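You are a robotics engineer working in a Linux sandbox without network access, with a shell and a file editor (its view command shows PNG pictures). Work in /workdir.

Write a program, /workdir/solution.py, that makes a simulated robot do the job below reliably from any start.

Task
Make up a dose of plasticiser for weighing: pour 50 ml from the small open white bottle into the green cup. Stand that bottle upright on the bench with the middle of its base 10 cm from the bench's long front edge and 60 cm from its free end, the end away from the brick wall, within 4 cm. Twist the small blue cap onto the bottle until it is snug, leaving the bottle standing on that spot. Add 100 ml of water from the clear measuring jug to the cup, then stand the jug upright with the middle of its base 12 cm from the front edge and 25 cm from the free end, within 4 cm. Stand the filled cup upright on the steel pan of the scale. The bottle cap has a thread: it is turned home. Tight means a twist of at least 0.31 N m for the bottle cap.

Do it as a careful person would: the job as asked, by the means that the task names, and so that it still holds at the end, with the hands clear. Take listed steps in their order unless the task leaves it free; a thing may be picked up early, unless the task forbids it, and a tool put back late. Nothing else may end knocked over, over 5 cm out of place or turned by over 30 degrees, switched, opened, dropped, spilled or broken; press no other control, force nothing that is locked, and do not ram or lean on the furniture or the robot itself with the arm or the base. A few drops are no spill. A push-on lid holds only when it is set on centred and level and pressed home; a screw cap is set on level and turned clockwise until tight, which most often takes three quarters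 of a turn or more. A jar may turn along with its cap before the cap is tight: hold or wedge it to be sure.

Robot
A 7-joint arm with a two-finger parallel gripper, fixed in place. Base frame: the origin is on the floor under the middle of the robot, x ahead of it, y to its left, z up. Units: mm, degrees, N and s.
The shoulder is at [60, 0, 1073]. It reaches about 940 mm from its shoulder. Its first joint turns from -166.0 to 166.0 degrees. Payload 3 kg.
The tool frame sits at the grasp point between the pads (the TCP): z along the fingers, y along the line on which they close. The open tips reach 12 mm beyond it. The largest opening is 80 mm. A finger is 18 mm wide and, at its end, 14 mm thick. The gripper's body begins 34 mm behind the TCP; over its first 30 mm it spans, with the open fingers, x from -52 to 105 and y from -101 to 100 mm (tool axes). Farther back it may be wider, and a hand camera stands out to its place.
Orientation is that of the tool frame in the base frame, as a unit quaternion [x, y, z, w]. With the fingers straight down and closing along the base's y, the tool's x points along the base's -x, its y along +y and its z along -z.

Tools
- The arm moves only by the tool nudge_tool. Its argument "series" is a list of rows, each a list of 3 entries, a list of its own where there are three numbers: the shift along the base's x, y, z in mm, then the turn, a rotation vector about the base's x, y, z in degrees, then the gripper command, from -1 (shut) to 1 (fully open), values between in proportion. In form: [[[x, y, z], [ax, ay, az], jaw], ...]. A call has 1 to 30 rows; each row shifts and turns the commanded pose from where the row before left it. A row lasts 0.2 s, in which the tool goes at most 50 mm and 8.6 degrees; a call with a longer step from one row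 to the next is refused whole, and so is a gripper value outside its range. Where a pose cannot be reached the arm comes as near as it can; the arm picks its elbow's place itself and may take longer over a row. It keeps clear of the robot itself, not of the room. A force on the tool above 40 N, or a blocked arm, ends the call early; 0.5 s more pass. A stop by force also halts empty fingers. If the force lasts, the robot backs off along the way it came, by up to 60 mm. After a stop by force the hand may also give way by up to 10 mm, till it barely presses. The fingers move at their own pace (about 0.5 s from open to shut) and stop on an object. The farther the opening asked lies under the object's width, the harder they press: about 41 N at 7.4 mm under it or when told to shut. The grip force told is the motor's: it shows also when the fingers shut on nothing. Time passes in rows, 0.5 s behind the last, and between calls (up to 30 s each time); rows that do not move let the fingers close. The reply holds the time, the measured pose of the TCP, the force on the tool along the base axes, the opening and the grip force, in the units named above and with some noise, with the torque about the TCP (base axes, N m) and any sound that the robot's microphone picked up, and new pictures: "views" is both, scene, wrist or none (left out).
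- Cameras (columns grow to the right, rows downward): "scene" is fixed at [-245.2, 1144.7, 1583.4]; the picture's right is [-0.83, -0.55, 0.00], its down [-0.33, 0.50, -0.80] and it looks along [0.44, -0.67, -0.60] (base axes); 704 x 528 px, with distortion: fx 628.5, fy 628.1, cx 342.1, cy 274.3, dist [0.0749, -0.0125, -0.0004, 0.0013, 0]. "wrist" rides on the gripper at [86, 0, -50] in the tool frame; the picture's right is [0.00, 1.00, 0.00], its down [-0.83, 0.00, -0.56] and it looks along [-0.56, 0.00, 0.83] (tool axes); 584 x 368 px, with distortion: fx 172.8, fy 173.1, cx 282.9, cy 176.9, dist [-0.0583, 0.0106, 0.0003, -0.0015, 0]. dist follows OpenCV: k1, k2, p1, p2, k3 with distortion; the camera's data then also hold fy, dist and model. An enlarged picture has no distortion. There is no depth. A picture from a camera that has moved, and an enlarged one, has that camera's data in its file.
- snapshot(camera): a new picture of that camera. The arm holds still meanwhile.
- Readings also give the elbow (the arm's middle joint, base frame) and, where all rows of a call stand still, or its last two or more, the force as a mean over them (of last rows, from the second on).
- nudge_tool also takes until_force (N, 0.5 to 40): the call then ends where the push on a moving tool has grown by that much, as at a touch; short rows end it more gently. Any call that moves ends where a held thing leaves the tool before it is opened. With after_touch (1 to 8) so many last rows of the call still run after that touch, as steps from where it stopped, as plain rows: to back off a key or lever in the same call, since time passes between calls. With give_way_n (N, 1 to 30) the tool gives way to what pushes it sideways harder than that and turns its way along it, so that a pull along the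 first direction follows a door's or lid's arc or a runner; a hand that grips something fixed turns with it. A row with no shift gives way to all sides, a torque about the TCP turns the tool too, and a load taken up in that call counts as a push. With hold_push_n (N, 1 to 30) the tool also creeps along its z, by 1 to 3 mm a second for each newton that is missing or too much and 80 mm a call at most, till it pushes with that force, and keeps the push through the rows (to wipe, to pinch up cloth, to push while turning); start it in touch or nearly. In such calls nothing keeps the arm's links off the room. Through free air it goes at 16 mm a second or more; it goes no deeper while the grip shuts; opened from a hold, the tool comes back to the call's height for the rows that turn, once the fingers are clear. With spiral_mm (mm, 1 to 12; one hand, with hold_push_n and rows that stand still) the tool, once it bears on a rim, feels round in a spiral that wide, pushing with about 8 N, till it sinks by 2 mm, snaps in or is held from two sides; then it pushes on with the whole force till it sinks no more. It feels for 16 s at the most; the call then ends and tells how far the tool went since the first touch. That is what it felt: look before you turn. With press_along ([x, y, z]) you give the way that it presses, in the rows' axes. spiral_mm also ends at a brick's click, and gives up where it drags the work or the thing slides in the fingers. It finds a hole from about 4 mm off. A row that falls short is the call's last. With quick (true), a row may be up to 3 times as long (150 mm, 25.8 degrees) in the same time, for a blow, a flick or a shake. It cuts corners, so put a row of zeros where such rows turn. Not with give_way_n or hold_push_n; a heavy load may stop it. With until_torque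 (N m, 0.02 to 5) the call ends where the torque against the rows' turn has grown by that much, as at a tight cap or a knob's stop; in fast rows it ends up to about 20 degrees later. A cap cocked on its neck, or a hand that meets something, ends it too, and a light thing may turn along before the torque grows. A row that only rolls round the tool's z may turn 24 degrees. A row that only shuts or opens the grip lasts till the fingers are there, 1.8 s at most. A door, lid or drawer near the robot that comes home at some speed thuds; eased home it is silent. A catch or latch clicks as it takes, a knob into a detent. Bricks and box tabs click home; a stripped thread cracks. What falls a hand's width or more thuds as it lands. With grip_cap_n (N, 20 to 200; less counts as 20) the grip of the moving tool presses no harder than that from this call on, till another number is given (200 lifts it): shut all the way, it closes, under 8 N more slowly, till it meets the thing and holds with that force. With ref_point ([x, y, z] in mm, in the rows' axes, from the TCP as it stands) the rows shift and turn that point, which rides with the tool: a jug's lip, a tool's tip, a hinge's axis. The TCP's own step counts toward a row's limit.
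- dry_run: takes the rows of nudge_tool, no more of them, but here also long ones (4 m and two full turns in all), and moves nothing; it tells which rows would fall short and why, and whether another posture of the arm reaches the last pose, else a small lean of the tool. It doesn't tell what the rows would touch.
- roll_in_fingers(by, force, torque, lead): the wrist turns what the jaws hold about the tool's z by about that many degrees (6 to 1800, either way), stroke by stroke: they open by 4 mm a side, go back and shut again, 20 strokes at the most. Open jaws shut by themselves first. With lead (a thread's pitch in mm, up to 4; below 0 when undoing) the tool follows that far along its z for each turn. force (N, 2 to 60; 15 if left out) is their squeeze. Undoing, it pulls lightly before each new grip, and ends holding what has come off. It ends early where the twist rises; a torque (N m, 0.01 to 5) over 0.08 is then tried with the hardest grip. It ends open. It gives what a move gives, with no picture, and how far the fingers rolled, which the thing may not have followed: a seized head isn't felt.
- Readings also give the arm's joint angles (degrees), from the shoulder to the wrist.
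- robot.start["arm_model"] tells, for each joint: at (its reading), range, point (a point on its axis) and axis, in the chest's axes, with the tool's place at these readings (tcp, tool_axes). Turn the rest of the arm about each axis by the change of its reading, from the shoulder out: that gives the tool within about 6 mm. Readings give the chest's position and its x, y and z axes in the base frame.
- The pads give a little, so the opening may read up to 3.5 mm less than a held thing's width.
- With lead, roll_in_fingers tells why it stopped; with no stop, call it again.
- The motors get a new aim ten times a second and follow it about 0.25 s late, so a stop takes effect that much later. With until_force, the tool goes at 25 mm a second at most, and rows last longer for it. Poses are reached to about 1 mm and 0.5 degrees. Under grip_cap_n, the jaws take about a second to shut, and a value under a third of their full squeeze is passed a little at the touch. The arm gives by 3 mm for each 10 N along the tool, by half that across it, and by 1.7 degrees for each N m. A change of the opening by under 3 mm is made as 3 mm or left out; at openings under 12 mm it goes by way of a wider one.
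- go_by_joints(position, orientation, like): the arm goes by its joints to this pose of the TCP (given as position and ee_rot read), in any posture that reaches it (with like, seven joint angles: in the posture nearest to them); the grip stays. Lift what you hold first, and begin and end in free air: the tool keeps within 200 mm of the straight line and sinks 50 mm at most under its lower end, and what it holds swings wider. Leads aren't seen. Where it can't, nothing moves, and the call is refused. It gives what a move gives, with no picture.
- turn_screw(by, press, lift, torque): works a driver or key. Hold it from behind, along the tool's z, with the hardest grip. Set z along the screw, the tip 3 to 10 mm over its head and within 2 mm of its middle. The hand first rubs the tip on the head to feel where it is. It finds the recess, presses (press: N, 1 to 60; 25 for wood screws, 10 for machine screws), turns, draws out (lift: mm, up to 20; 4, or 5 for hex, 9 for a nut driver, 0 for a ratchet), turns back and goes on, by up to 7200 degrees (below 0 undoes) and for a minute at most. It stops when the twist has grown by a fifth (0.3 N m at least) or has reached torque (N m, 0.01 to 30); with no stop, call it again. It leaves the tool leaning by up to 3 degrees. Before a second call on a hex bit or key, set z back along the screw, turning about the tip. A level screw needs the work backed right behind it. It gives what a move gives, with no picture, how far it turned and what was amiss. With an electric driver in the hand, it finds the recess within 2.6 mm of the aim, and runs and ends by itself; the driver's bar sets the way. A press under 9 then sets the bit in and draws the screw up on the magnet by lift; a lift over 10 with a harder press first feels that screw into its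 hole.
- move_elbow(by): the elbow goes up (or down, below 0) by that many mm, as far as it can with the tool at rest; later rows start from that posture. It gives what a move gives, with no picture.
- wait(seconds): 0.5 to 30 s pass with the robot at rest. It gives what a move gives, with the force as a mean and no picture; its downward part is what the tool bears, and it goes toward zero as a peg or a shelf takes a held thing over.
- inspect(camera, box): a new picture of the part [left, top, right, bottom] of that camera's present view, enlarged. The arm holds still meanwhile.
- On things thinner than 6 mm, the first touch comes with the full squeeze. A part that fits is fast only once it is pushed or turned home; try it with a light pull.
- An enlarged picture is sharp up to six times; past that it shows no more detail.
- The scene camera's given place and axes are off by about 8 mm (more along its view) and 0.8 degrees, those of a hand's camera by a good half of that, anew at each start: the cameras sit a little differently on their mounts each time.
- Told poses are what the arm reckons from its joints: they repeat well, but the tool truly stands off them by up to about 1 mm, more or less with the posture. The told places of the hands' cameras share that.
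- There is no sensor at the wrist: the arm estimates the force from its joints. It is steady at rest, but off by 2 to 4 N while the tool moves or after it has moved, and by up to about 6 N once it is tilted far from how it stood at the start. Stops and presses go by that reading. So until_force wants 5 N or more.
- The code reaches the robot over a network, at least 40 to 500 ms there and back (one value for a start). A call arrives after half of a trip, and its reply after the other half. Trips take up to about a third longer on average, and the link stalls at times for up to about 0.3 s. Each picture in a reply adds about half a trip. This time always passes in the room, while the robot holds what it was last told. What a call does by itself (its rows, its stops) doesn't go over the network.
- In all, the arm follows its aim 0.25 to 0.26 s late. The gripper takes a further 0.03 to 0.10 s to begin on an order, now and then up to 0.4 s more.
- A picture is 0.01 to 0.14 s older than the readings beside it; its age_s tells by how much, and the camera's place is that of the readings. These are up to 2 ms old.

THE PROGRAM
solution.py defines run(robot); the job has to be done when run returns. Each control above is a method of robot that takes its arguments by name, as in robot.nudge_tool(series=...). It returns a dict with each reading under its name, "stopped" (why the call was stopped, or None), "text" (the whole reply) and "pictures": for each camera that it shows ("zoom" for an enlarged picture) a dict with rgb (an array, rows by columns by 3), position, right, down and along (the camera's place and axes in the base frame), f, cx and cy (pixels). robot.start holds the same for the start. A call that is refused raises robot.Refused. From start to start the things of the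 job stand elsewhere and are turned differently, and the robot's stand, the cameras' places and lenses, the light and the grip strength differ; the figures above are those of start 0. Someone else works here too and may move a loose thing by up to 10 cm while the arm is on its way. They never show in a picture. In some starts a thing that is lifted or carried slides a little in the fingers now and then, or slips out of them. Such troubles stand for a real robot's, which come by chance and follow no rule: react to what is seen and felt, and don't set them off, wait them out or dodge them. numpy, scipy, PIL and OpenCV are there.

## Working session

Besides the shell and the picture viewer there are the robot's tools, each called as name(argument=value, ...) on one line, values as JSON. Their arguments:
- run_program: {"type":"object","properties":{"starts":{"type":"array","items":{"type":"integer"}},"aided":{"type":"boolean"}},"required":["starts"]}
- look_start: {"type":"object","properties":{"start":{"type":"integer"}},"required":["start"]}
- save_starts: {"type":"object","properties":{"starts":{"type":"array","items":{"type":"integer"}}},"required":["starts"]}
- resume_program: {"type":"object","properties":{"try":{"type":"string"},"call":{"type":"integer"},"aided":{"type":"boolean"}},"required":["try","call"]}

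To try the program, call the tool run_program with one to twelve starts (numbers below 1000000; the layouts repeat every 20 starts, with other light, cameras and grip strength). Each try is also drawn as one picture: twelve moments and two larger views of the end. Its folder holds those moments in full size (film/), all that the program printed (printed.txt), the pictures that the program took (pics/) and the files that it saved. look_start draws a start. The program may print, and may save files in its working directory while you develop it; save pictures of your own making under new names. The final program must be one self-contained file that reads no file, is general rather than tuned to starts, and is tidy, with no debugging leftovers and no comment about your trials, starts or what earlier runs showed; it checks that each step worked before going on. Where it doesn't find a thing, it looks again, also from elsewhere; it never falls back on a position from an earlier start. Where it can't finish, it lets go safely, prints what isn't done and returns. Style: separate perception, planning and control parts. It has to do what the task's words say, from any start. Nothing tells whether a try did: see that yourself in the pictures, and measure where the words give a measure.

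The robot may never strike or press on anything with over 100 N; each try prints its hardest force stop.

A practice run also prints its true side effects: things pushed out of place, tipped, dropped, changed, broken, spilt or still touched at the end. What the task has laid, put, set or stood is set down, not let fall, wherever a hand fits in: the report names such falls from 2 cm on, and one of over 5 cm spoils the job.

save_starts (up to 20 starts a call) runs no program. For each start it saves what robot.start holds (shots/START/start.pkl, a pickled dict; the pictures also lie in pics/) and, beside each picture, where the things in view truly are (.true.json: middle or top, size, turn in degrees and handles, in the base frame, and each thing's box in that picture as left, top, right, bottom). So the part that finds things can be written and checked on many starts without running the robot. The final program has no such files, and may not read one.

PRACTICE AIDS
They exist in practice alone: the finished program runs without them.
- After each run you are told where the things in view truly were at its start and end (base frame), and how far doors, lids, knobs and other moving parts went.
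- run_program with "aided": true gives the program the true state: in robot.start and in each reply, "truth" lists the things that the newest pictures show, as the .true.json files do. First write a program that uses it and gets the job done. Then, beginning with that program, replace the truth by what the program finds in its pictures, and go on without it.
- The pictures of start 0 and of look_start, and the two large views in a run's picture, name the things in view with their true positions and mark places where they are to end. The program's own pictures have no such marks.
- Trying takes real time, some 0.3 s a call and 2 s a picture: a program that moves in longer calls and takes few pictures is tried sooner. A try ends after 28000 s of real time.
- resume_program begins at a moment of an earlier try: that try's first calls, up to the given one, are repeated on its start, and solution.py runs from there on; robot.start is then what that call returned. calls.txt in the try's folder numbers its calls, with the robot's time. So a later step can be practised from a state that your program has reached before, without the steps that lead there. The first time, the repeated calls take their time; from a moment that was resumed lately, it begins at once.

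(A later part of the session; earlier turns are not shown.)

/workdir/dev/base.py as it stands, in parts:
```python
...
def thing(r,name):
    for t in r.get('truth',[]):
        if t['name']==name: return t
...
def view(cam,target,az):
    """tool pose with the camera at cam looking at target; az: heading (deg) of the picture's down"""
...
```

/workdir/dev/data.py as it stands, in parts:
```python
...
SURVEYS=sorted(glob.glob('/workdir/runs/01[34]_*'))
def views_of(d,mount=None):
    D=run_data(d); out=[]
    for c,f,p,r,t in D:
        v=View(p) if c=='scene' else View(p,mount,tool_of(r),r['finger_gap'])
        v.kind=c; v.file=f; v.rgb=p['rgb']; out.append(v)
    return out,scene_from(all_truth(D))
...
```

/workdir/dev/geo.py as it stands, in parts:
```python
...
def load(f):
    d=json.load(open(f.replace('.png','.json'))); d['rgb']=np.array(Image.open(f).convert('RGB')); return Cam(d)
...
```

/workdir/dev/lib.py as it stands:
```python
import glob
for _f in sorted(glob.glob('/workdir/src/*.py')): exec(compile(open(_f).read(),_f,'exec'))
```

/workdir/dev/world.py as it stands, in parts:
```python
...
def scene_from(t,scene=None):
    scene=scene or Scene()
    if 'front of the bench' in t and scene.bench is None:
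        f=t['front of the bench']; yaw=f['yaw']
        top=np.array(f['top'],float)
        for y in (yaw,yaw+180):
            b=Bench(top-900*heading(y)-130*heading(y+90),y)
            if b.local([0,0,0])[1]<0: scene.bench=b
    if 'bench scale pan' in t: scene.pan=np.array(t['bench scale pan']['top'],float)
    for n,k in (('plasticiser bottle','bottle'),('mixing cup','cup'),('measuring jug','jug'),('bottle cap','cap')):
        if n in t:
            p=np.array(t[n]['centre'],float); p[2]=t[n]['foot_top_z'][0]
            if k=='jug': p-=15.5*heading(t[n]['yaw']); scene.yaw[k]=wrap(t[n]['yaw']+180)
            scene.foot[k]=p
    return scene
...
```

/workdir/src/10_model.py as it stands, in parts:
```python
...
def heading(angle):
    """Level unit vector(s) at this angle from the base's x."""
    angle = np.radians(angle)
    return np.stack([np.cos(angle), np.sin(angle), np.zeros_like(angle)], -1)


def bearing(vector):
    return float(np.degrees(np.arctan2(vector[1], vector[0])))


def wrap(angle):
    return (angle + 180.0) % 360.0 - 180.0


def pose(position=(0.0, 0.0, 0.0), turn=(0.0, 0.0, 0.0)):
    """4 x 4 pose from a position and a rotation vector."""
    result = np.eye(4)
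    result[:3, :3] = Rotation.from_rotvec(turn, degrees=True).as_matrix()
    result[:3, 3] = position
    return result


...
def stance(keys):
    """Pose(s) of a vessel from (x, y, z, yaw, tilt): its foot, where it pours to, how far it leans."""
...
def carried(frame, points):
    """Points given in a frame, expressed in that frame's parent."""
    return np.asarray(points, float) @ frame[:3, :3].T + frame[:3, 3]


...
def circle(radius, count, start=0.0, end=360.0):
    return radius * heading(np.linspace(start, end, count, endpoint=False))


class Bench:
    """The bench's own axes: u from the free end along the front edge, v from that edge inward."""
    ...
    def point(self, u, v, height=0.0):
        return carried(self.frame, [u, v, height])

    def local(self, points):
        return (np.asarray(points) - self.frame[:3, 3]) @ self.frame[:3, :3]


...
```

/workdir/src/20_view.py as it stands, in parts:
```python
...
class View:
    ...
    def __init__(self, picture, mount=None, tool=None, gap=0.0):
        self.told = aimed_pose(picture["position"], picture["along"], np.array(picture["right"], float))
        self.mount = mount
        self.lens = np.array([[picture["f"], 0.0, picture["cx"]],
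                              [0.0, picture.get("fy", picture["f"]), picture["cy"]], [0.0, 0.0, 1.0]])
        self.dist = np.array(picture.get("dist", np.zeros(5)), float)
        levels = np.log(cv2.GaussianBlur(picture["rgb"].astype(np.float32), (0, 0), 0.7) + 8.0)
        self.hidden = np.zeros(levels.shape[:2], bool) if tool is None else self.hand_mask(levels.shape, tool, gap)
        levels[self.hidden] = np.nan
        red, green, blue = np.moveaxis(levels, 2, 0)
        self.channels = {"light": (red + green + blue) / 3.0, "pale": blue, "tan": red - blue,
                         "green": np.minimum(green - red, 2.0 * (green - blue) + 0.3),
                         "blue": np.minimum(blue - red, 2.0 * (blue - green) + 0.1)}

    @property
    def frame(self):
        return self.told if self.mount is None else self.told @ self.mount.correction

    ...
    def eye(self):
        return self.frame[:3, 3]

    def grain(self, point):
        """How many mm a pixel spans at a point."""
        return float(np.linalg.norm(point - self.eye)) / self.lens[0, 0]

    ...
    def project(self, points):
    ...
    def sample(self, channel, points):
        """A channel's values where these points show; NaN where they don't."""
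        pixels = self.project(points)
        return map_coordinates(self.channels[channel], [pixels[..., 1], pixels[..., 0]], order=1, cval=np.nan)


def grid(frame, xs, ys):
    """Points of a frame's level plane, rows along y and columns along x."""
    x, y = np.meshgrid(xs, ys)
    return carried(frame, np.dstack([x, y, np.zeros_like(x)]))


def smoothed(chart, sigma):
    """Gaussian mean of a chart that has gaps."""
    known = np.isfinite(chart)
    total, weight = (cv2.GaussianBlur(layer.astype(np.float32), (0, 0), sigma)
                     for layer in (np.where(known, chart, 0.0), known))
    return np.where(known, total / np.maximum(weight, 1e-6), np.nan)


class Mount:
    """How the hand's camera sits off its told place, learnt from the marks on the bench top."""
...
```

View /tmp/a.png

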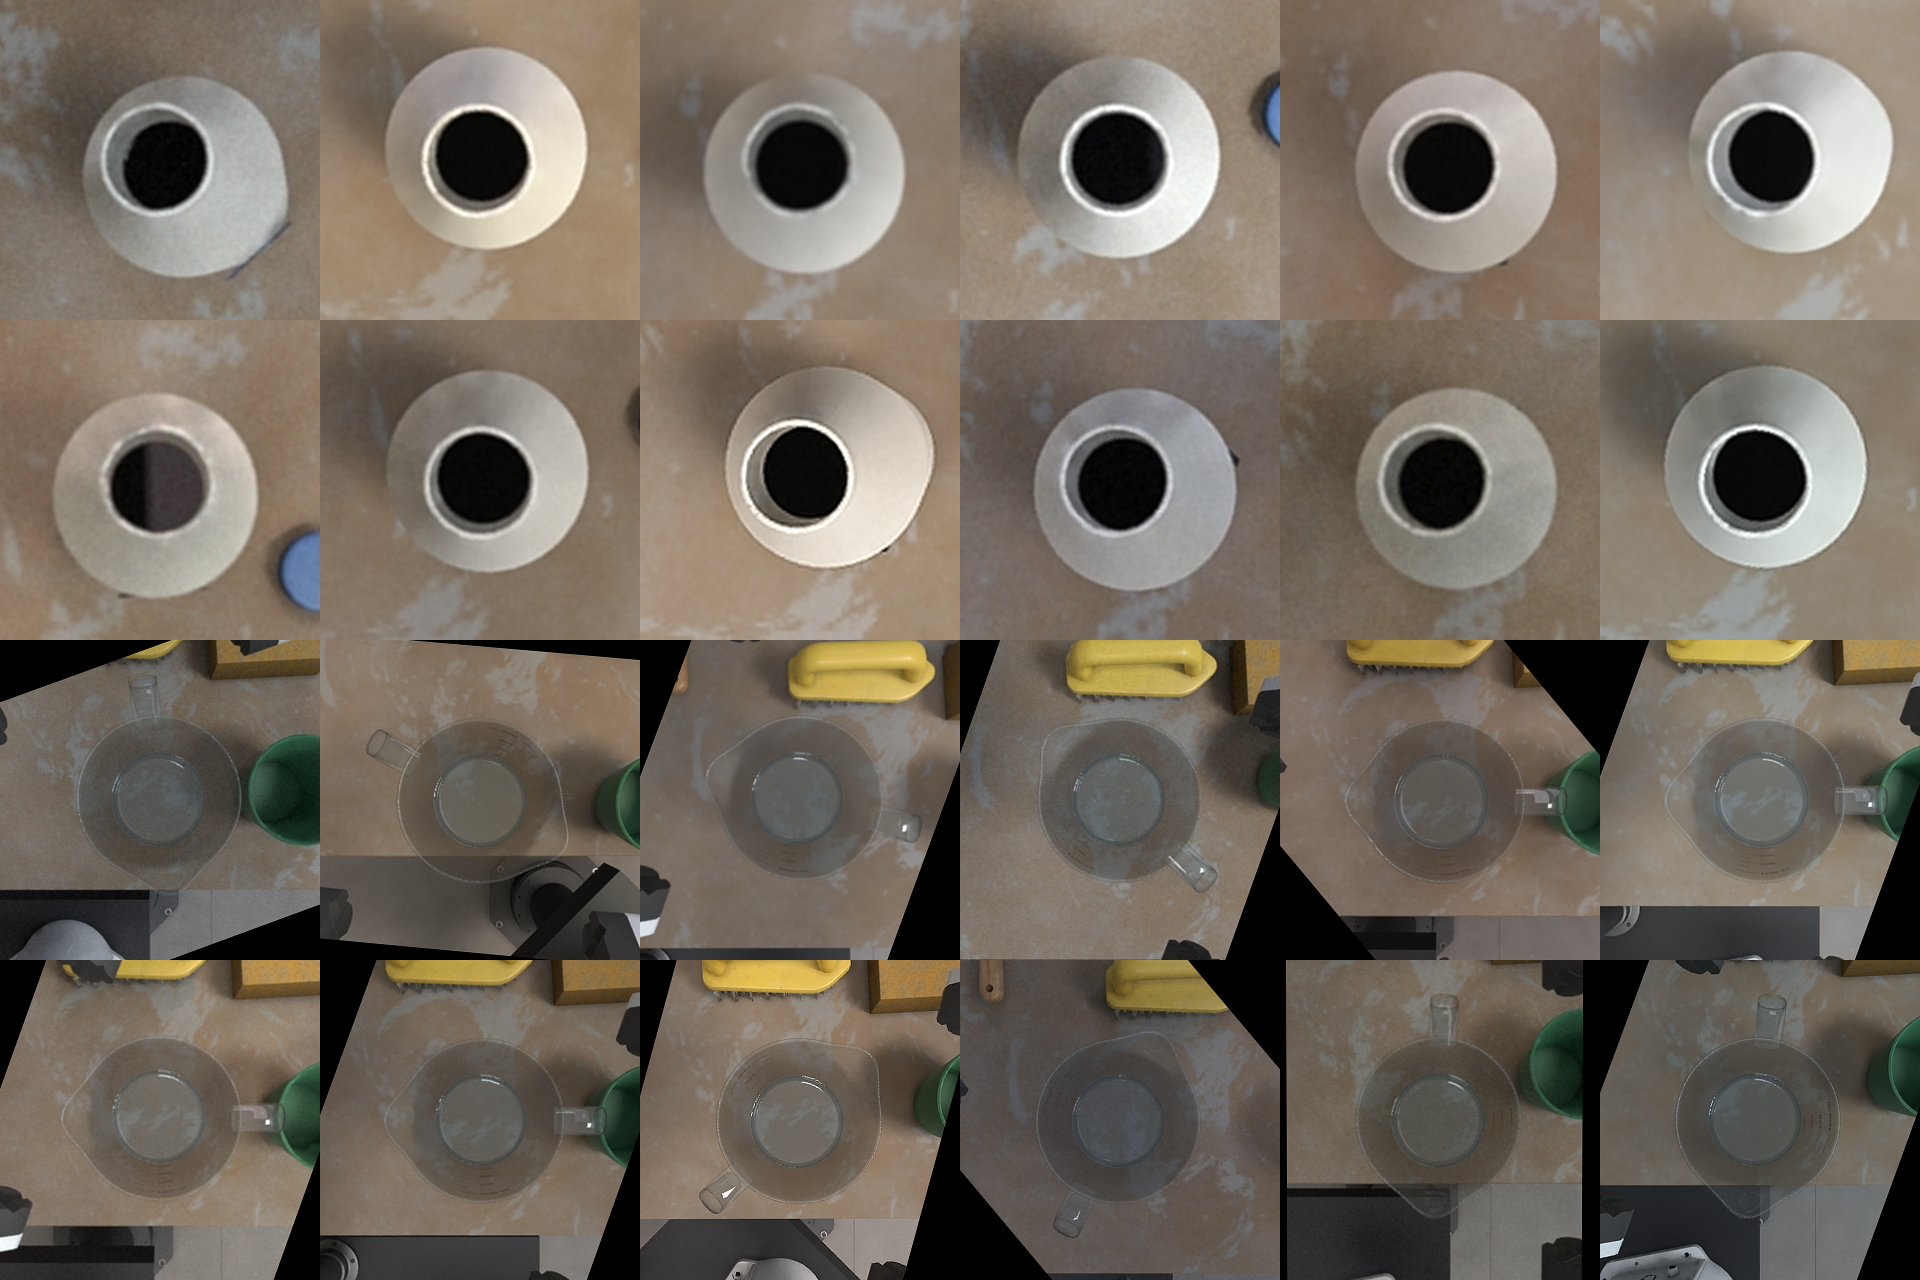

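```bash
cd /workdir && cat >> dev/data.py <<'E'
def calibrated(d):
    m=Mount(); m.error=pickle.load(open(d+'/mount.pkl','rb')); m.correction=pose(m.error[:3],m.error[3:])
    V,sc=views_of(d,m); return V,[v for v in V if v.kind=='zoom'],sc
E
cat > /tmp/t.py <<'E'
import sys,time; sys.path.insert(0,'/workdir/dev')
from data import *
A=[];B=[];C=[];T=[]
for d in SURVEYS:
    V,Z,sc=calibrated(d)
    P=grid(pose(sc.foot['jug']+145*UP,[0,0,sc.yaw['jug']]),np.arange(-115,85,.25),np.arange(-75,75,.25))
    c=Z[-1].sample('light',P); A.append(smoothed(c,2)-smoothed(c,8)); B.append(c-np.nanmean(c)); c=Z[-1].sample('tan',P); T.append(c-np.nanmean(c))
    r=np.arange(8,20,.5); P=sc.foot['bottle']+165*UP+r[:,None,None]*circle(1,60)
    C.append(np.nanmean(Z[2].sample('light',P),1))
    r2=np.arange(46,58,.5); P=sc.foot['cup']+85*UP+r2[:,None,None]*circle(1,60)
    if d==SURVEYS[0]: print(r2)
    print(np.nanmean(Z[0].sample('green',P),1))
print(r);print(np.mean(C,0))
a=np.nanmean(A,0); b=np.nanmean(B,0); t=np.nanmean(T,0); s=np.nanmean(np.abs(A),0)
im=np.vstack([np.hstack([128+a*2500,128+b*400]),np.hstack([128+t*600,s*4000])])
cv2.imwrite('/tmp/a.png',np.nan_to_num(im).clip(0,255))
for ang in range(0,181,6):
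    rr=np.arange(52,76,.25); p=rr[:,None]*heading(float(ang))
    v=sum(map_coordinates(a,[(sg*p[:,1]+75)*4,(p[:,0]+115)*4],order=1) for sg in(1,-1)); print(ang,rr[v.argmax()],end='; ')
E
python3 /tmp/t.py
```

```text
[46.  46.5 47.  47.5 48.  48.5 49.  49.5 50.  50.5 51.  51.5 52.  52.5 53.  53.5 54.  54.5 55.  55.5 56.  56.5 57.  57.5]
[ 0.59  0.58  0.58  0.57  0.56  0.55  0.52  0.48  0.43  0.37  0.31  0.24  0.17  0.1   0.04 -0.   -0.04 -0.06 -0.07 -0.08 -0.08 -0.08 -0.08 -0.08]
[ 0.52  0.52  0.51  0.51  0.5   0.49  0.47  0.43  0.39  0.33  0.26  0.19  0.12  0.05 -0.   -0.04 -0.07 -0.09 -0.1  -0.11 -0.11 -0.11 -0.11 -0.11]
[ 0.56  0.56  0.55  0.54  0.53  0.51  0.49  0.45  0.39  0.33  0.26  0.18  0.11  0.05  0.   -0.04 -0.06 -0.07 -0.08 -0.09 -0.09 -0.09 -0.09 -0.09]
[ 0.57  0.57  0.57  0.56  0.55  0.52  0.49  0.44  0.39  0.33  0.26  0.2   0.13  0.07  0.02 -0.02 -0.05 -0.07 -0.08 -0.08 -0.08 -0.08 -0.08 -0.09]
[ 0.52  0.51  0.5   0.49  0.48  0.45  0.42  0.38  0.34  0.28  0.22  0.16  0.1   0.04 -0.   -0.04 -0.07 -0.1  -0.11 -0.12 -0.12 -0.13 -0.13 -0.13]
[ 0.58  0.57  0.56  0.55  0.54  0.52  0.5   0.47  0.43  0.38  0.31  0.24  0.16  0.1   0.05  0.01 -0.02 -0.04 -0.05 -0.06 -0.07 -0.07 -0.07 -0.07]
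[ 0.52  0.51  0.5   0.49  0.49  0.47  0.45  0.42  0.38  0.32  0.25  0.18  0.11  0.04 -0.01 -0.05 -0.08 -0.1  -0.11 -0.11 -0.12 -0.12 -0.12 -0.12]
[ 0.55  0.54  0.54  0.53  0.52  0.51  0.49  0.46  0.41  0.34  0.27  0.19  0.11  0.04 -0.01 -0.05 -0.07 -0.09 -0.1  -0.1  -0.1  -0.1  -0.11 -0.11]
[ 0.52  0.52  0.51  0.51  0.5   0.49  0.46  0.42  0.37  0.31  0.25  0.19  0.13  0.07  0.01 -0.04 -0.07 -0.1  -0.12 -0.13 -0.14 -0.14 -0.14 -0.14]
[ 0.56  0.56  0.56  0.55  0.55  0.53  0.51  0.47  0.42  0.37  0.3   0.23  0.16  0.09  0.04 -0.   -0.03 -0.05 -0.06 -0.07 -0.07 -0.08 -0.08 -0.08]
[ 0.56  0.56  0.55  0.54  0.53  0.5   0.47  0.43  0.38  0.32  0.26  0.2   0.14  0.09  0.03 -0.01 -0.04 -0.07 -0.08 -0.09 -0.1  -0.1  -0.1  -0.1 ]
[ 0.6   0.6   0.6   0.59  0.59  0.57  0.54  0.5   0.45  0.4   0.33  0.27  0.21  0.15  0.09  0.05  0.01 -0.02 -0.04 -0.05 -0.05 -0.06 -0.06 -0.06]
[ 8.   8.5  9.   9.5 10.  10.5 11.  11.5 12.  12.5 13.  13.5 14.  14.5 15.  15.5 16.  16.5 17.  17.5 18.  18.5 19.  19.5]
[2.85 2.87 2.91 2.97 3.03 3.11 3.22 3.39 3.6  3.88 4.2  4.51 4.79 5.   5.14 5.22 5.23 5.2  5.16 5.12 5.11 5.1  5.1  5.1 ]
0 68.75; 6 68.5; 12 65.0; 18 63.0; 24 60.25; 30 59.0; 36 58.5; 42 58.25; 48 57.75; 54 58.25; 60 58.0; 66 58.0; 72 58.0; 78 58.25; 84 58.75; 90 58.75; 96 58.75; 102 59.25; 108 59.25; 114 59.0; 120 59.25; 126 59.25; 132 59.5; 138 59.5; 144 59.5; 150 59.5; 156 60.0; 162 60.0; 168 60.25; 174 60.25; 180 60.25; [ WARN:0@5.486] global loadsave.cpp:1063 imwrite_ Unsupported depth image for selected encoder is fallbacked to CV_8U.
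```

View /tmp/a.png

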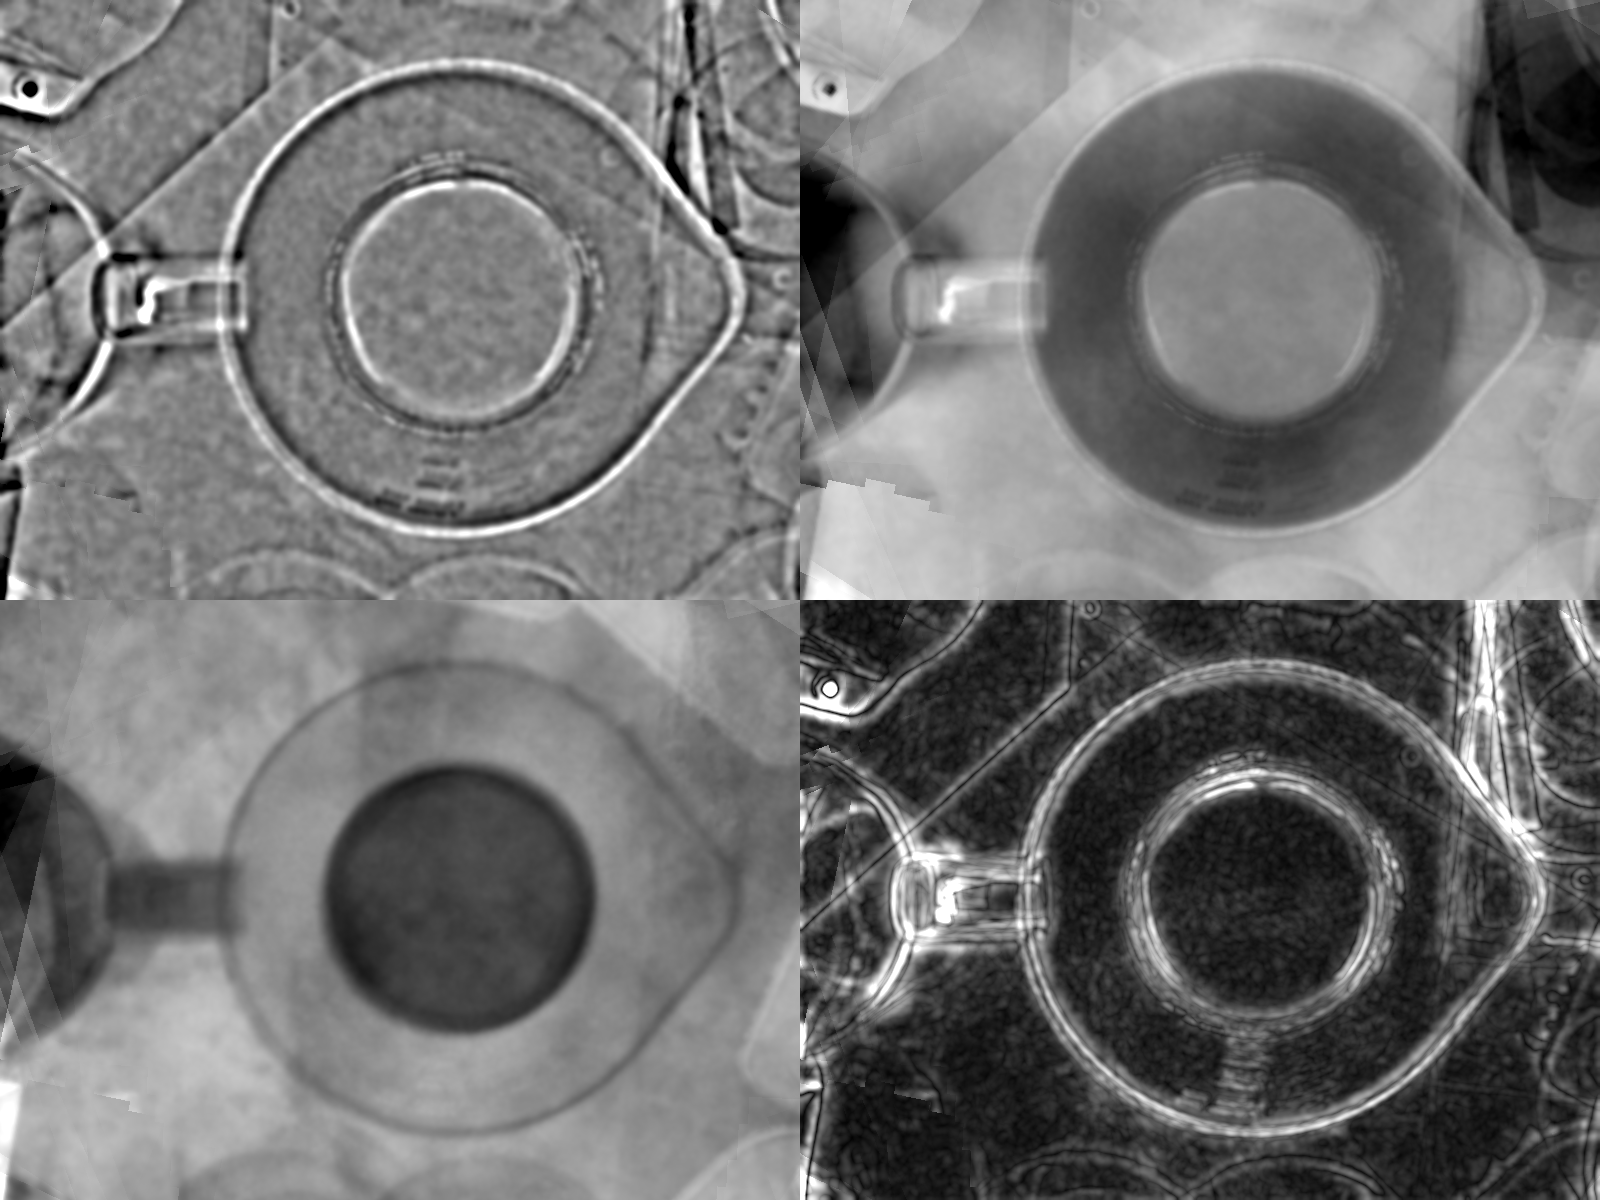

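```bash
cd /workdir && sed -i 's/p-=15.5\*heading/p-=14.3*heading/' dev/world.py && cat > src/22_things.py <<'E'


# ---- finding the round things

# Rings that give a thing away from above: channel, height, (radius, weight) pairs, the contrast that counts fully.
RINGS = {
    "cup": [("green", 85.0, ((46.0, 1.0), (58.0, -1.0)), 0.3), ("green", 85.0, ((25.0, 1.0), (85.0, -1.0)), 0.3)],
    "cap": [("blue", 16.0, ((14.0, 1.0), (25.0, -1.0)), 0.4)],
    "bottle": [("light", 160.0, ((6.0, -1.0), (16.0, 1.0)), 1.0), ("pale", 113.0, ((31.0, 1.0), (40.0, -1.0)), 0.25)],
    "jug": [("light", 145.0, ((55.0, -0.7), (59.0, 1.0), (63.0, -0.3)), 0.05),
            ("tan", 18.0, ((43.0, -1.0), (56.0, 1.0)), 0.08)],
}
# The channel in which a thing stands out from its ground, and the contrast that counts fully.
STANDS_OUT = {"cup": ("green", 0.35), "cap": ("blue", 0.45), "bottle": ("pale", 0.2)}
LEAST_SUPPORT = {"cup": 0.55, "cap": 0.5, "bottle": 0.4, "jug": 0.33}
JUG_RIM = np.array([[0, 70.0], [6, 69.3], [12, 66.6], [18, 63.9], [24, 61.5], [30, 60.1], [38, 59.3], [48, 58.9]])
MOUTH_RADIUS = 14.8


class Edge:
    """Points along an edge of a thing, and how a channel changes across it."""

    STEP = ((-1.0, 1.0), (1.0, -1.0))
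    LINE = ((-1.0, -0.6), (0.0, 1.0), (1.0, -0.4))

    def __init__(self, channel, points, outward, full, taps=STEP, signed=True):
        self.channel, self.points, self.outward = channel, points, outward
        self.full, self.taps, self.signed = full, taps, signed

    def evidence(self, view, frames, width):
        """From -1 to 1 for each point (NaN if unseen), with the thing in each of these poses."""
        axes = np.swapaxes(frames[:, :3, :3], 1, 2)
        contrast = sum(weight * view.sample(self.channel, (self.points + offset * width * self.outward) @ axes
                                            + frames[:, None, :3, 3]) for offset, weight in self.taps)
        return np.tanh((contrast if self.signed else np.abs(contrast)) / self.full * 1.2)


def support(view, edges, frames, width):
    """Mean evidence of the edges' visible points; a thing that mostly doesn't show gets little."""
    evidence = np.concatenate([edge.evidence(view, frames, width) for edge in edges], 1)
    return np.nansum(evidence, 1) / np.maximum(np.isfinite(evidence).sum(1), 0.4 * evidence.shape[1])


def is_inside(name, points):
    radius = np.interp(points[..., 2], OUTLINE[name][:, 1], OUTLINE[name][:, 0], left=0.0, right=0.0)
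    return np.hypot(points[..., 0], points[..., 1]) < radius


def silhouette(name, eye):
    """Points of a round thing's silhouette and the ways out of it, for an eye in the thing's frame."""
    outline = OUTLINE[name]
    count = 72 if outline[:, 0].max() > 30.0 else 48
    points = [circle(radius, count) + height * UP for radius, height in outline]
    outward = [circle(1.0, count)] * len(outline)
    for (r0, h0), (r1, h1) in zip(outline, outline[1:]):
        cosine = (r0 + (r1 - r0) / (h1 - h0) * (eye[2] - h0)) / max(np.hypot(*eye[:2]), 1e-6)
        shares = np.linspace(0.0, 1.0, int((h1 - h0) / 5.0) + 2)[1:-1, None]
        for side in (-1.0, 1.0) if abs(cosine) < 1.0 else ():
            radial = heading(bearing(eye) + side * np.degrees(np.arccos(cosine)))
            points.append((r0 + shares * (r1 - r0)) * radial + (h0 + shares * (h1 - h0)) * UP)
            outward.append(radial + 0.0 * shares)
    points, outward = np.vstack(points), np.vstack(outward)
    sights = (eye - points) / np.linalg.norm(eye - points, axis=1, keepdims=True)
    along = (points + 1.5 * outward)[:, None] + np.arange(-200.0, 200.0, 1.0)[:, None] * sights[:, None]
    free = ~is_inside(name, along).any(1) & (np.abs((outward * sights).sum(1)) < 0.85)
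    return points[free], outward[free]


def jug_edges():
    angles = np.r_[np.arange(-45.0, 45.0, 2.5), np.arange(45.0, 315.0, 5.0)]
    rim = np.interp(np.abs(wrap(angles)), *JUG_RIM.T)[:, None] * heading(angles) + HEIGHT["jug"] * UP
    outward = np.cross(np.roll(rim, -1, 0) - np.roll(rim, 1, 0), UP)
    outward /= np.linalg.norm(outward, axis=1, keepdims=True)
    sides = np.array([[x, y, 135.0] for x in np.arange(-92.0, -63.0, 2.5) for y in (-JUG_HANDLE[2], JUG_HANDLE[2])])
    return [Edge("light", rim, outward, 0.06, Edge.LINE),
            Edge("pale", sides, sides * [0.0, 1.0 / JUG_HANDLE[2], 0.0], 0.12, signed=False)]


def edges_of(name, view, frame):
    if name == "jug":
        return jug_edges()
    channel, full = STANDS_OUT[name]
    return [Edge(channel, *silhouette(name, carried(np.linalg.inv(frame), view.eye)), full)]


def best_of(rate, start, steps, count=3, rounds=4):
    """Coarse-to-fine search on a grid round a start: (best point, its rating)."""
    best, steps = np.array(start, float), np.array(steps, float)
    for _ in range(rounds):
        spans = [np.arange(-count, count + 1) * step if step else [0.0] for step in steps]
        tried = best + np.array(list(itertools.product(*spans)))
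        ratings = rate(tried)
        best, steps, count = tried[np.argmax(ratings)], steps / 2.5, 2
    return best, float(ratings.max())


def fit_thing(view, name, foot, yaw=None, reach=6.0):
    """Fit an upright thing near this foot: (foot, yaw, support). A jug's yaw is sought if not given."""
    key = np.r_[foot, yaw or 0.0, 0.0]
    edges = edges_of(name, view, stance(key))
    width = max(1.0, 1.7 * view.grain(foot + HEIGHT[name] * UP))

    def rate(keys):
        return support(view, edges, stance(keys), width)

    step = 0.8 * width
    count = int(np.ceil(reach / step))
    if name == "jug" and yaw is None:
        turned = key + np.arange(0.0, 360.0, 4.0)[:, None] * [0, 0, 0, 1, 0]
        key = max((best_of(rate, each, [step, step, 0, 0, 0], 2, 1) for each in turned), key=lambda found: found[1])[0]
        count = 2
    key, _ = best_of(rate, key, [step, step, 0, 0, 0], count, 1)
    key, rating = best_of(rate, key, [step / 2, step / 2, 0, 2.0 * (name == "jug"), 0], 2)
    return key[:3], key[3], rating


def ring_map(view, name, frame, xs, ys):
    """How much each cell of a level grid looks like the foot of this thing."""
    cell = xs[1] - xs[0]
    pad = int(90.0 / cell)
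    wide = [np.arange(-pad, len(each) + pad) * cell + each[0] for each in (xs, ys)]
    total = np.zeros((len(ys), len(xs)))
    for channel, height, taps, full in RINGS[name]:
        chart = view.sample(channel, grid(frame, *wide) + height * UP)
        for radial in circle(1.0, 40):
            contrast = 0.0
            for radius, weight in taps:
                column, row = np.round(radial[:2] * radius / cell).astype(int) + pad
                contrast = contrast + weight * chart[row:row + len(ys), column:column + len(xs)]
            total += np.nan_to_num(np.clip(contrast / full, -1.0, 1.0))
    return total / (40 * len(RINGS[name]))


def find_thing(view, name, frame, xs, ys, tries=3):
    """The best match for a thing in a region of a level frame: (foot, yaw, support)."""
    ratings = ring_map(view, name, frame, xs, ys)
    feet = grid(frame, xs, ys)
    found = []
    for _ in range(tries):
        foot = feet[np.unravel_index(np.argmax(ratings), ratings.shape)]
        found.append(fit_thing(view, name, foot, reach=12.0))
        ratings = np.where(np.linalg.norm(feet - foot, axis=2) < 30.0, -1.0, ratings)
    return max(found, key=lambda each: each[2])
E
cat > /tmp/t.py <<'E'
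import sys,time; sys.path.insert(0,'/workdir/dev')
from data import *
for d in SURVEYS:
    V,Z,sc=calibrated(d); W=[v for v in V if v.kind=='wrist']; b=sc.bench
    s=d[-7:]
    for name,v in (('cup',Z[0]),('cup',W[1]),('cap',Z[2]),('cap',W[4]),('bottle',Z[2]),('bottle',W[4]),('jug',Z[1]),('jug',Z[-1])):
        t0=time.time()
        f,y,r=find_thing(v,name,b.frame,np.arange(30,1100,2.),np.arange(10,330,2.))
        s+=f' |{name} {(f-sc.foot[name])[:2].round(1)} {r:.2f}'+(f' {wrap(y-sc.yaw[name]):.1f}' if name=='jug' else '')
    print(s,round(time.time()-t0,1))
E
python3 /tmp/t.py
```

```text
start24 |cup [0.7 1. ] 0.92 |cup [1.  0.9] 0.91 |cap [0.1 0.6] 0.91 |cap [1.  0.9] 0.90 |bottle [0.4 1.1] 0.93 |bottle [0.7 0.6] 0.94 |jug [117.3  -0.3] 0.57 75.4 |jug [0.5 0.4] 0.58 2.8 0.4
start35 |cup [0.2 0.9] 0.90 |cup [-0.1  0.8] 0.90 |cap [-0.2  0. ] 0.89 |cap [0.2 0.4] 0.87 |bottle [-0.6  0.1] 0.95 |bottle [-0.2  0.1] 0.94 |jug [-0.7 -1.3] 0.89 0.0 |jug [-0.4 -1.5] 0.65 0.9 0.4
start21 |cup [-0.3  0.4] 0.88 |cup [-1.   0.6] 0.88 |cap [0.  0.2] 0.89 |cap [-1.2  0.7] 0.89 |bottle [-0.4  0.1] 0.86 |bottle [-1.   0.5] 0.84 |jug [-0.5 -0.3] 0.64 0.7 |jug [-1.1  0.4] 0.46 0.6 0.6
start22 |cup [-1.2  0.5] 0.91 |cup [-1.9  0.9] 0.91 |cap [-2.1 -0. ] 0.91 |cap [-3.   0.6] 0.91 |bottle [-1.  -0.1] 0.80 |bottle [-0.5  0.3] 0.74 |jug [-1.  0.] 0.60 -0.9 |jug [-2.  -0.7] 0.49 1.2 0.3
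start23 |cup [ 1.2 -1.1] 0.90 |cup [ 0.4 -1.2] 0.90 |cap [ 1.4 -1.7] 0.92 |cap [ 1.3 -1. ] 0.92 |bottle [ 0.9 -1.5] 0.97 |bottle [ 1.  -1.2] 0.96 |jug [ 1.8 -0.5] 0.75 -0.1 |jug [0.3 0.7] 0.56 -2.5 0.3
start26 |cup [1.1 0.3] 0.91 |cup [0.1 0. ] 0.91 |cap [2.  0.3] 0.90 |cap [0.9 1.2] 0.89 |bottle [1.4 0.3] 0.90 |bottle [2.7 1.3] 0.92 |jug [1.5 0.7] 0.86 0.0 |jug [ 0.6 -1.6] 0.53 0.8 0.3
start27 |cup [-0.3 -0.2] 0.90 |cup [-1.5 -0.6] 0.89 |cap [0.2 0.3] 0.91 |cap [-1.1  0.7] 0.91 |bottle [-0.7 -0.1] 0.95 |bottle [-1.3  0.1] 0.94 |jug [-0.1  1.6] 0.85 0.1 |jug [-1.2  1.2] 0.69 0.2 0.5
start29 |cup [ 0.  -0.1] 0.91 |cup [-0.7 -0.4] 0.91 |cap [-0.2 -0.8] 0.92 |cap [-1.1  0.1] 0.91 |bottle [-0.4 -1. ] 0.87 |bottle [-1.  -0.7] 0.88 |jug [-0.1 -0.2] 0.77 3.3 |jug [154.8  -6.1] 0.63 176.2 0.3
start31 |cup [-1.1  1.5] 0.93 |cup [-1.7  1.6] 0.93 |cap [0.3 1.7] 0.93 |cap [0.2 1.8] 0.92 |bottle [-0.3  1.5] 0.97 |bottle [-0.1  1. ] 0.96 |jug [-0.9  1.7] 0.77 0.4 |jug [ 0.1 -0.3] 0.61 2.6 0.4
start32 |cup [-1.2 -0.2] 0.91 |cup [-1.   0.5] 0.91 |cap [-0.7 -0.1] 0.94 |cap [-0.4 -0.2] 0.93 |bottle [-1.3 -0.1] 0.98 |bottle [-0.9 -0.1] 0.96 |jug [-0.6 -0.8] 0.66 0.0 |jug [-0.6 -0.1] 0.51 -3.5 0.4
start38 |cup [-1.8  0.4] 0.90 |cup [-2.4  0.3] 0.91 |cap [-1.7 -0. ] 0.91 |cap [-2.8  0.7] 0.90 |bottle [-1.7 -0.2] 0.94 |bottle [-1.4  0.2] 0.93 |jug [139.4  49.5] 0.55 107.5 |jug [-0.9 -1. ] 0.63 3.4 0.4
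start39 |cup [-1.7 -0.2] 0.93 |cup [-1.5  0.3] 0.93 |cap [-0.8 -0.5] 0.90 |cap [-1.1 -0.3] 0.89 |bottle [-1.6 -0.3] 0.97 |bottle [-1.3 -0.6] 0.95 |jug [-0.3 -0.6] 0.76 0.5 |jug [-1.6 -1.1] 0.73 0.2 0.3
```

```bash
cd /workdir && python3 - <<'E'
import re
p='src/20_view.py'; s=open(p).read()
s=s.replace('''                         "blue": np.minimum(blue - red, 2.0 * (blue - green) + 0.1)}
''','''                         "blue": np.minimum(blue - red, 2.0 * (blue - green) + 0.1)}
        greenish = cv2.dilate((self.channels["green"] > 0.22).astype(np.uint8), np.ones((5, 5), np.uint8)) > 0
        self.channels["glass"] = np.where(greenish, np.nan, self.channels["light"])
''')
open(p,'w').write(s)
p='src/22_things.py'; s=open(p).read()
s=s.replace('''("light", 145.0, ((55.0''','''("glass", 145.0, ((55.0''')
s=s.replace('''    return [Edge("light", rim, outward, 0.06, Edge.LINE),
            Edge("pale", sides, sides * [0.0, 1.0 / JUG_HANDLE[2], 0.0], 0.12, signed=False)]''','''    return [Edge("glass", rim, outward, 0.06, Edge.LINE),
            Edge("pale", sides, sides * [0.0, 1.0 / JUG_HANDLE[2], 0.0], 0.12, signed=False),
            Edge("tan", circle(50.0, 24) + 15.0 * UP, circle(-3.0, 24), 0.08)]''')
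s=s.replace('''width = max(1.0, 1.7 * view''','''width = max(2.2 if name == "jug" else 1.0, 1.7 * view''')
open(p,'w').write(s)
E
cat > src/24_bench.py <<'E'


# ---- finding the bench and the pan

def straight(start, end, step):
    return np.linspace(start, end, int(np.linalg.norm(np.subtract(end, start)) / step) + 1)


def front_edge(first, last):
    points = straight([first, 0.0, 0.0], [last, 0.0, 0.0], 12.0)
    return Edge("tan", points, np.tile([0.0, -1.0, 0.0], (len(points), 1)), 0.15)


def find_front(view, cup):
    """The bench's front edge, between the robot and the cup: (bench with its corner abreast of the cup, support)."""
    edges = [front_edge(-300.0, 500.0)]

    def frames(tried):
        keys = np.zeros((len(tried), 5))
        keys[:, :3], keys[:, 3] = cup - tried[:, :1] * heading(tried[:, 1] + 90.0), tried[:, 1]
        return stance(keys)

    across = bearing(cup - ARM_FOOT) - 90.0
    tried = np.array(list(itertools.product(np.arange(30.0, 360.0, 6.0), across + np.arange(-84.0, 85.0, 2.0))))
    best = tried[np.argmax(support(view, edges, frames(tried), 12.0))]
    best, rating = best_of(lambda each: support(view, edges, frames(each), 5.0), best, [3.0, 0.7], 5)
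    return Bench(frames(best[None])[0, :3, 3], wrap(best[1])), rating


def find_corner(views, bench):
    """The bench with its corner moved along the front edge to the free end, and the support for that."""
    end = straight([0.0, 12.0, 0.0], [0.0, 330.0, 0.0], 8.0)
    ends = [Edge("tan", end, np.tile([-1.0, 0.0, 0.0], (len(end), 1)), 0.15)]
    tried = np.arange(-900.0, -60.0, 2.0)
    frames = np.array([bench.frame @ pose([u, 0.0, 0.0]) for u in tried])
    ratings = sum(support(view, ends, frames, 7.0) + 0.3 * support(view, [front_edge(10.0, 150.0)], frames, 7.0)
                  - 0.3 * np.maximum(support(view, [front_edge(-150.0, -10.0)], frames, 7.0), 0.0) for view in views)
    ratings = np.convolve(ratings, np.ones(5) / 5.0, "same") / len(views)
    return Bench(frames[np.argmax(ratings), :3, 3], bench.yaw), float(ratings.max())


def find_pan(views, bench):
    """The middle of the scale's pan and the support for it."""
    corners = np.array([[-1, -1, 0], [1, -1, 0], [1, 1, 0], [-1, 1, 0]]) * [PAN_SIZE[0] / 2, PAN_SIZE[1] / 2, 0.0]
    edges = []
    for start, end in zip(corners, np.roll(corners, -1, 0)):
        points = straight(start, end, 14.0)
        outward = np.cross(end - start, UP) / np.linalg.norm(end - start)
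        edges.append(Edge("light", points, np.tile(outward, (len(points), 1)), 0.25, signed=False))

    def rate(tried, width):
        keys = np.column_stack([carried(bench.frame, np.column_stack([tried[:, :2], np.full(len(tried), PAN_Z - BENCH_Z)])),
                                bench.yaw + tried[:, 2], np.zeros(len(tried))])
        return sum(support(view, edges, stance(keys), width) for view in views) / len(views)

    tried = np.array(list(itertools.product(np.arange(150.0, 650.0, 6.0), np.arange(420.0, 720.0, 6.0), [0.0])))
    starts = tried[np.argsort(-rate(tried, 6.0))[:12]]
    best, rating = max((best_of(lambda each: rate(each, 3.5), start, [3.0, 3.0, 1.5], 2, 2) for start in starts),
                       key=lambda found: found[1])
    return bench.point(best[0], best[1], PAN_Z - BENCH_Z), rating
E
cat > /tmp/t.py <<'E'
import sys,time; sys.path.insert(0,'/workdir/dev')
from data import *
for d in SURVEYS:
    V,Z,sc=calibrated(d); W=[v for v in V if v.kind=='wrist']; b=sc.bench
    s=d[-7:]
    for name,v in (('jug',Z[1]),('jug',Z[-1]),('jug',W[2])):
        f,y,r=find_thing(v,name,b.frame,np.arange(30,1100,2.),np.arange(10,330,2.))
        s+=f' |{(f-sc.foot[name])[:2].round(1)} {r:.2f}'+(f' {wrap(y-sc.yaw[name]):.1f}' if name=='jug' else '')
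    f,y,r=find_thing(Z[2],'jug',b.frame,np.arange(600,1100,2.),np.arange(10,330,2.)); s+=f' none {r:.2f}'
    t0=time.time()
    p,r=find_pan(W[3:4],b); s+=f' pan {(p-sc.pan)[:2].round()} {r:.2f}'
    p,r=find_pan(W[1:4],b); s+=f' pan {(p-sc.pan)[:2].round()} {r:.2f}'
    W[1].mount.correction=np.eye(4)
    fb,r=find_front(W[1],sc.foot['cup']); s+=f' front {b.local(fb.point(0,0))[1]:.1f} {wrap(fb.yaw-b.yaw):.1f} {r:.2f}'
    cb,r=find_corner(W[2:3],fb); s+=f' end {b.local(cb.point(0,0))[:2].round()} {r:.2f}'
    print(s,round(time.time()-t0,1))
E
python3 /tmp/t.py
```

```text
start24 |[117.2  -0.4] 0.61 75.7 |[0.9 0.5] 0.82 -0.4 |[   1.5 -136.3] 0.69 57.3 none 0.44 pan [ 0. -8.] 0.69 pan [-4. 10.] 0.45 front 1.3 0.4 0.79 end [-1. -2.] 0.79 1.0
start35 |[-0.5 -1.3] 0.82 -0.3 |[-0.1 -1.1] 0.89 -0.1 |[-0.5 -0.4] 0.75 -0.2 none 0.42 pan [ 277. -161.] 0.75 pan [ -91. -102.] 0.42 front -3.9 0.4 0.55 end [-3. -7.] 0.96 0.9
start21 |[-0.3 -0.2] 0.70 0.5 |[0.2 1.2] 0.81 -0.9 |[ 0.4 -0.1] 0.63 -0.1 none 0.42 pan [ 9. -1.] 0.59 pan [7. 0.] 0.48 front -9.7 1.1 0.81 end [-10. -18.] 0.74 0.6
start22 |[-1.  -0.1] 0.69 -0.9 |[ 0.2 -0.1] 0.78 0.8 |[-1.5 -0.7] 0.64 -1.9 none 0.35 pan [10.  0.] 0.66 pan [ 7. -1.] 0.51 front 3.0 -0.4 0.82 end [-2.  6.] 0.74 0.8
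start23 |[ 1.9 -0.5] 0.79 0.1 |[ 1.3 -0.7] 0.82 -0.2 |[ 1.8 -0.4] 0.75 0.0 none 0.43 pan [ 9. -6.] 0.71 pan [307.   7.] 0.50 front -1.0 0.4 0.66 end [-1. -5.] 0.63 0.5
start26 |[1.6 0.5] 0.83 -0.3 |[ 1.6 -0.3] 0.85 -0.5 |[1.5 0.4] 0.73 0.2 none 0.45 pan [10.  1.] 0.66 pan [304.  41.] 0.40 front -3.3 -0.0 0.78 end [-2. -3.] 0.83 0.9
start27 |[-0.1  1.6] 0.92 0.6 |[-1.   1.3] 0.96 -0.2 |[-0.2  1.7] 0.79 -0.4 none 0.42 pan [ 7. -3.] 0.69 pan [ 7. -5.] 0.52 front 7.7 -0.3 0.71 end [-5. 11.] 0.48 0.7
start29 |[ 0.4 -0.3] 0.89 -0.5 |[ 1.  -0.7] 0.87 0.3 |[ 0.3 -0.5] 0.81 0.2 none 0.37 pan [8. 0.] 0.69 pan [ 8. -1.] 0.52 front -0.3 0.8 0.83 end [14. -7.] 0.65 0.8
start31 |[-1.   1.7] 0.90 0.4 |[-0.4 -0.3] 0.86 0.1 |[-0.8  1.6] 0.84 0.3 none 0.49 pan [ 4. -3.] 0.61 pan [ 5. -4.] 0.56 front 2.2 0.5 0.83 end [-10.  -3.] 0.64 0.7
start32 |[-0.3 -0.9] 0.79 0.4 |[-1.  -0.3] 0.79 -1.5 |[-0.8 -1.5] 0.75 0.1 none 0.38 pan [6. 0.] 0.71 pan [-10.  -3.] 0.55 front 3.8 0.2 0.79 end [3. 2.] 0.75 0.5
start38 |[142.6  54.3] 0.71 109.2 |[-1.2 -0.6] 0.87 1.0 |[-0.5 -0.5] 0.50 0.1 none 0.38 pan [9. 0.] 0.69 pan [6. 1.] 0.49 front -6.6 0.9 0.71 end [ -2. -14.] 0.60 0.8
start39 |[-0.1 -0.7] 0.76 -0.3 |[-1.3 -0.9] 0.89 -1.6 |[202.   60.6] 0.81 90.7 none 0.53 pan [ 7. -2.] 0.69 pan [ 9. -0.] 0.64 front 2.3 0.2 0.82 end [-5.  1.] 0.78 0.5
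```

```bash
cd /workdir && cat > /tmp/t.py <<'E'
import sys,time; sys.path.insert(0,'/workdir/dev')
from data import *
I=[]
for d in SURVEYS:
    V,Z,sc=calibrated(d); W=[v for v in V if v.kind=='wrist']; b=sc.bench
    for v in (W[1],W[3]):
        P=grid(pose(sc.pan,[0,0,b.yaw]),np.arange(-240,240,1.5),np.arange(200,-280,-1.5)); p=v.project(P).astype(np.float32)
        im=cv2.remap(v.rgb,p[...,0],p[...,1],cv2.INTER_CUBIC)
        for x in (-148,148):
            for y in (-110,110): cv2.circle(im,(int((x+240)/1.5),int((200-y)/1.5)),2,(255,0,0),-1)
        I.append(im)
cv2.imwrite('/tmp/a.png',np.vstack([np.hstack(I[i:i+6]) for i in range(0,24,6)])[...,::-1])
E
python3 /tmp/t.py
```

```text
(no output)
```

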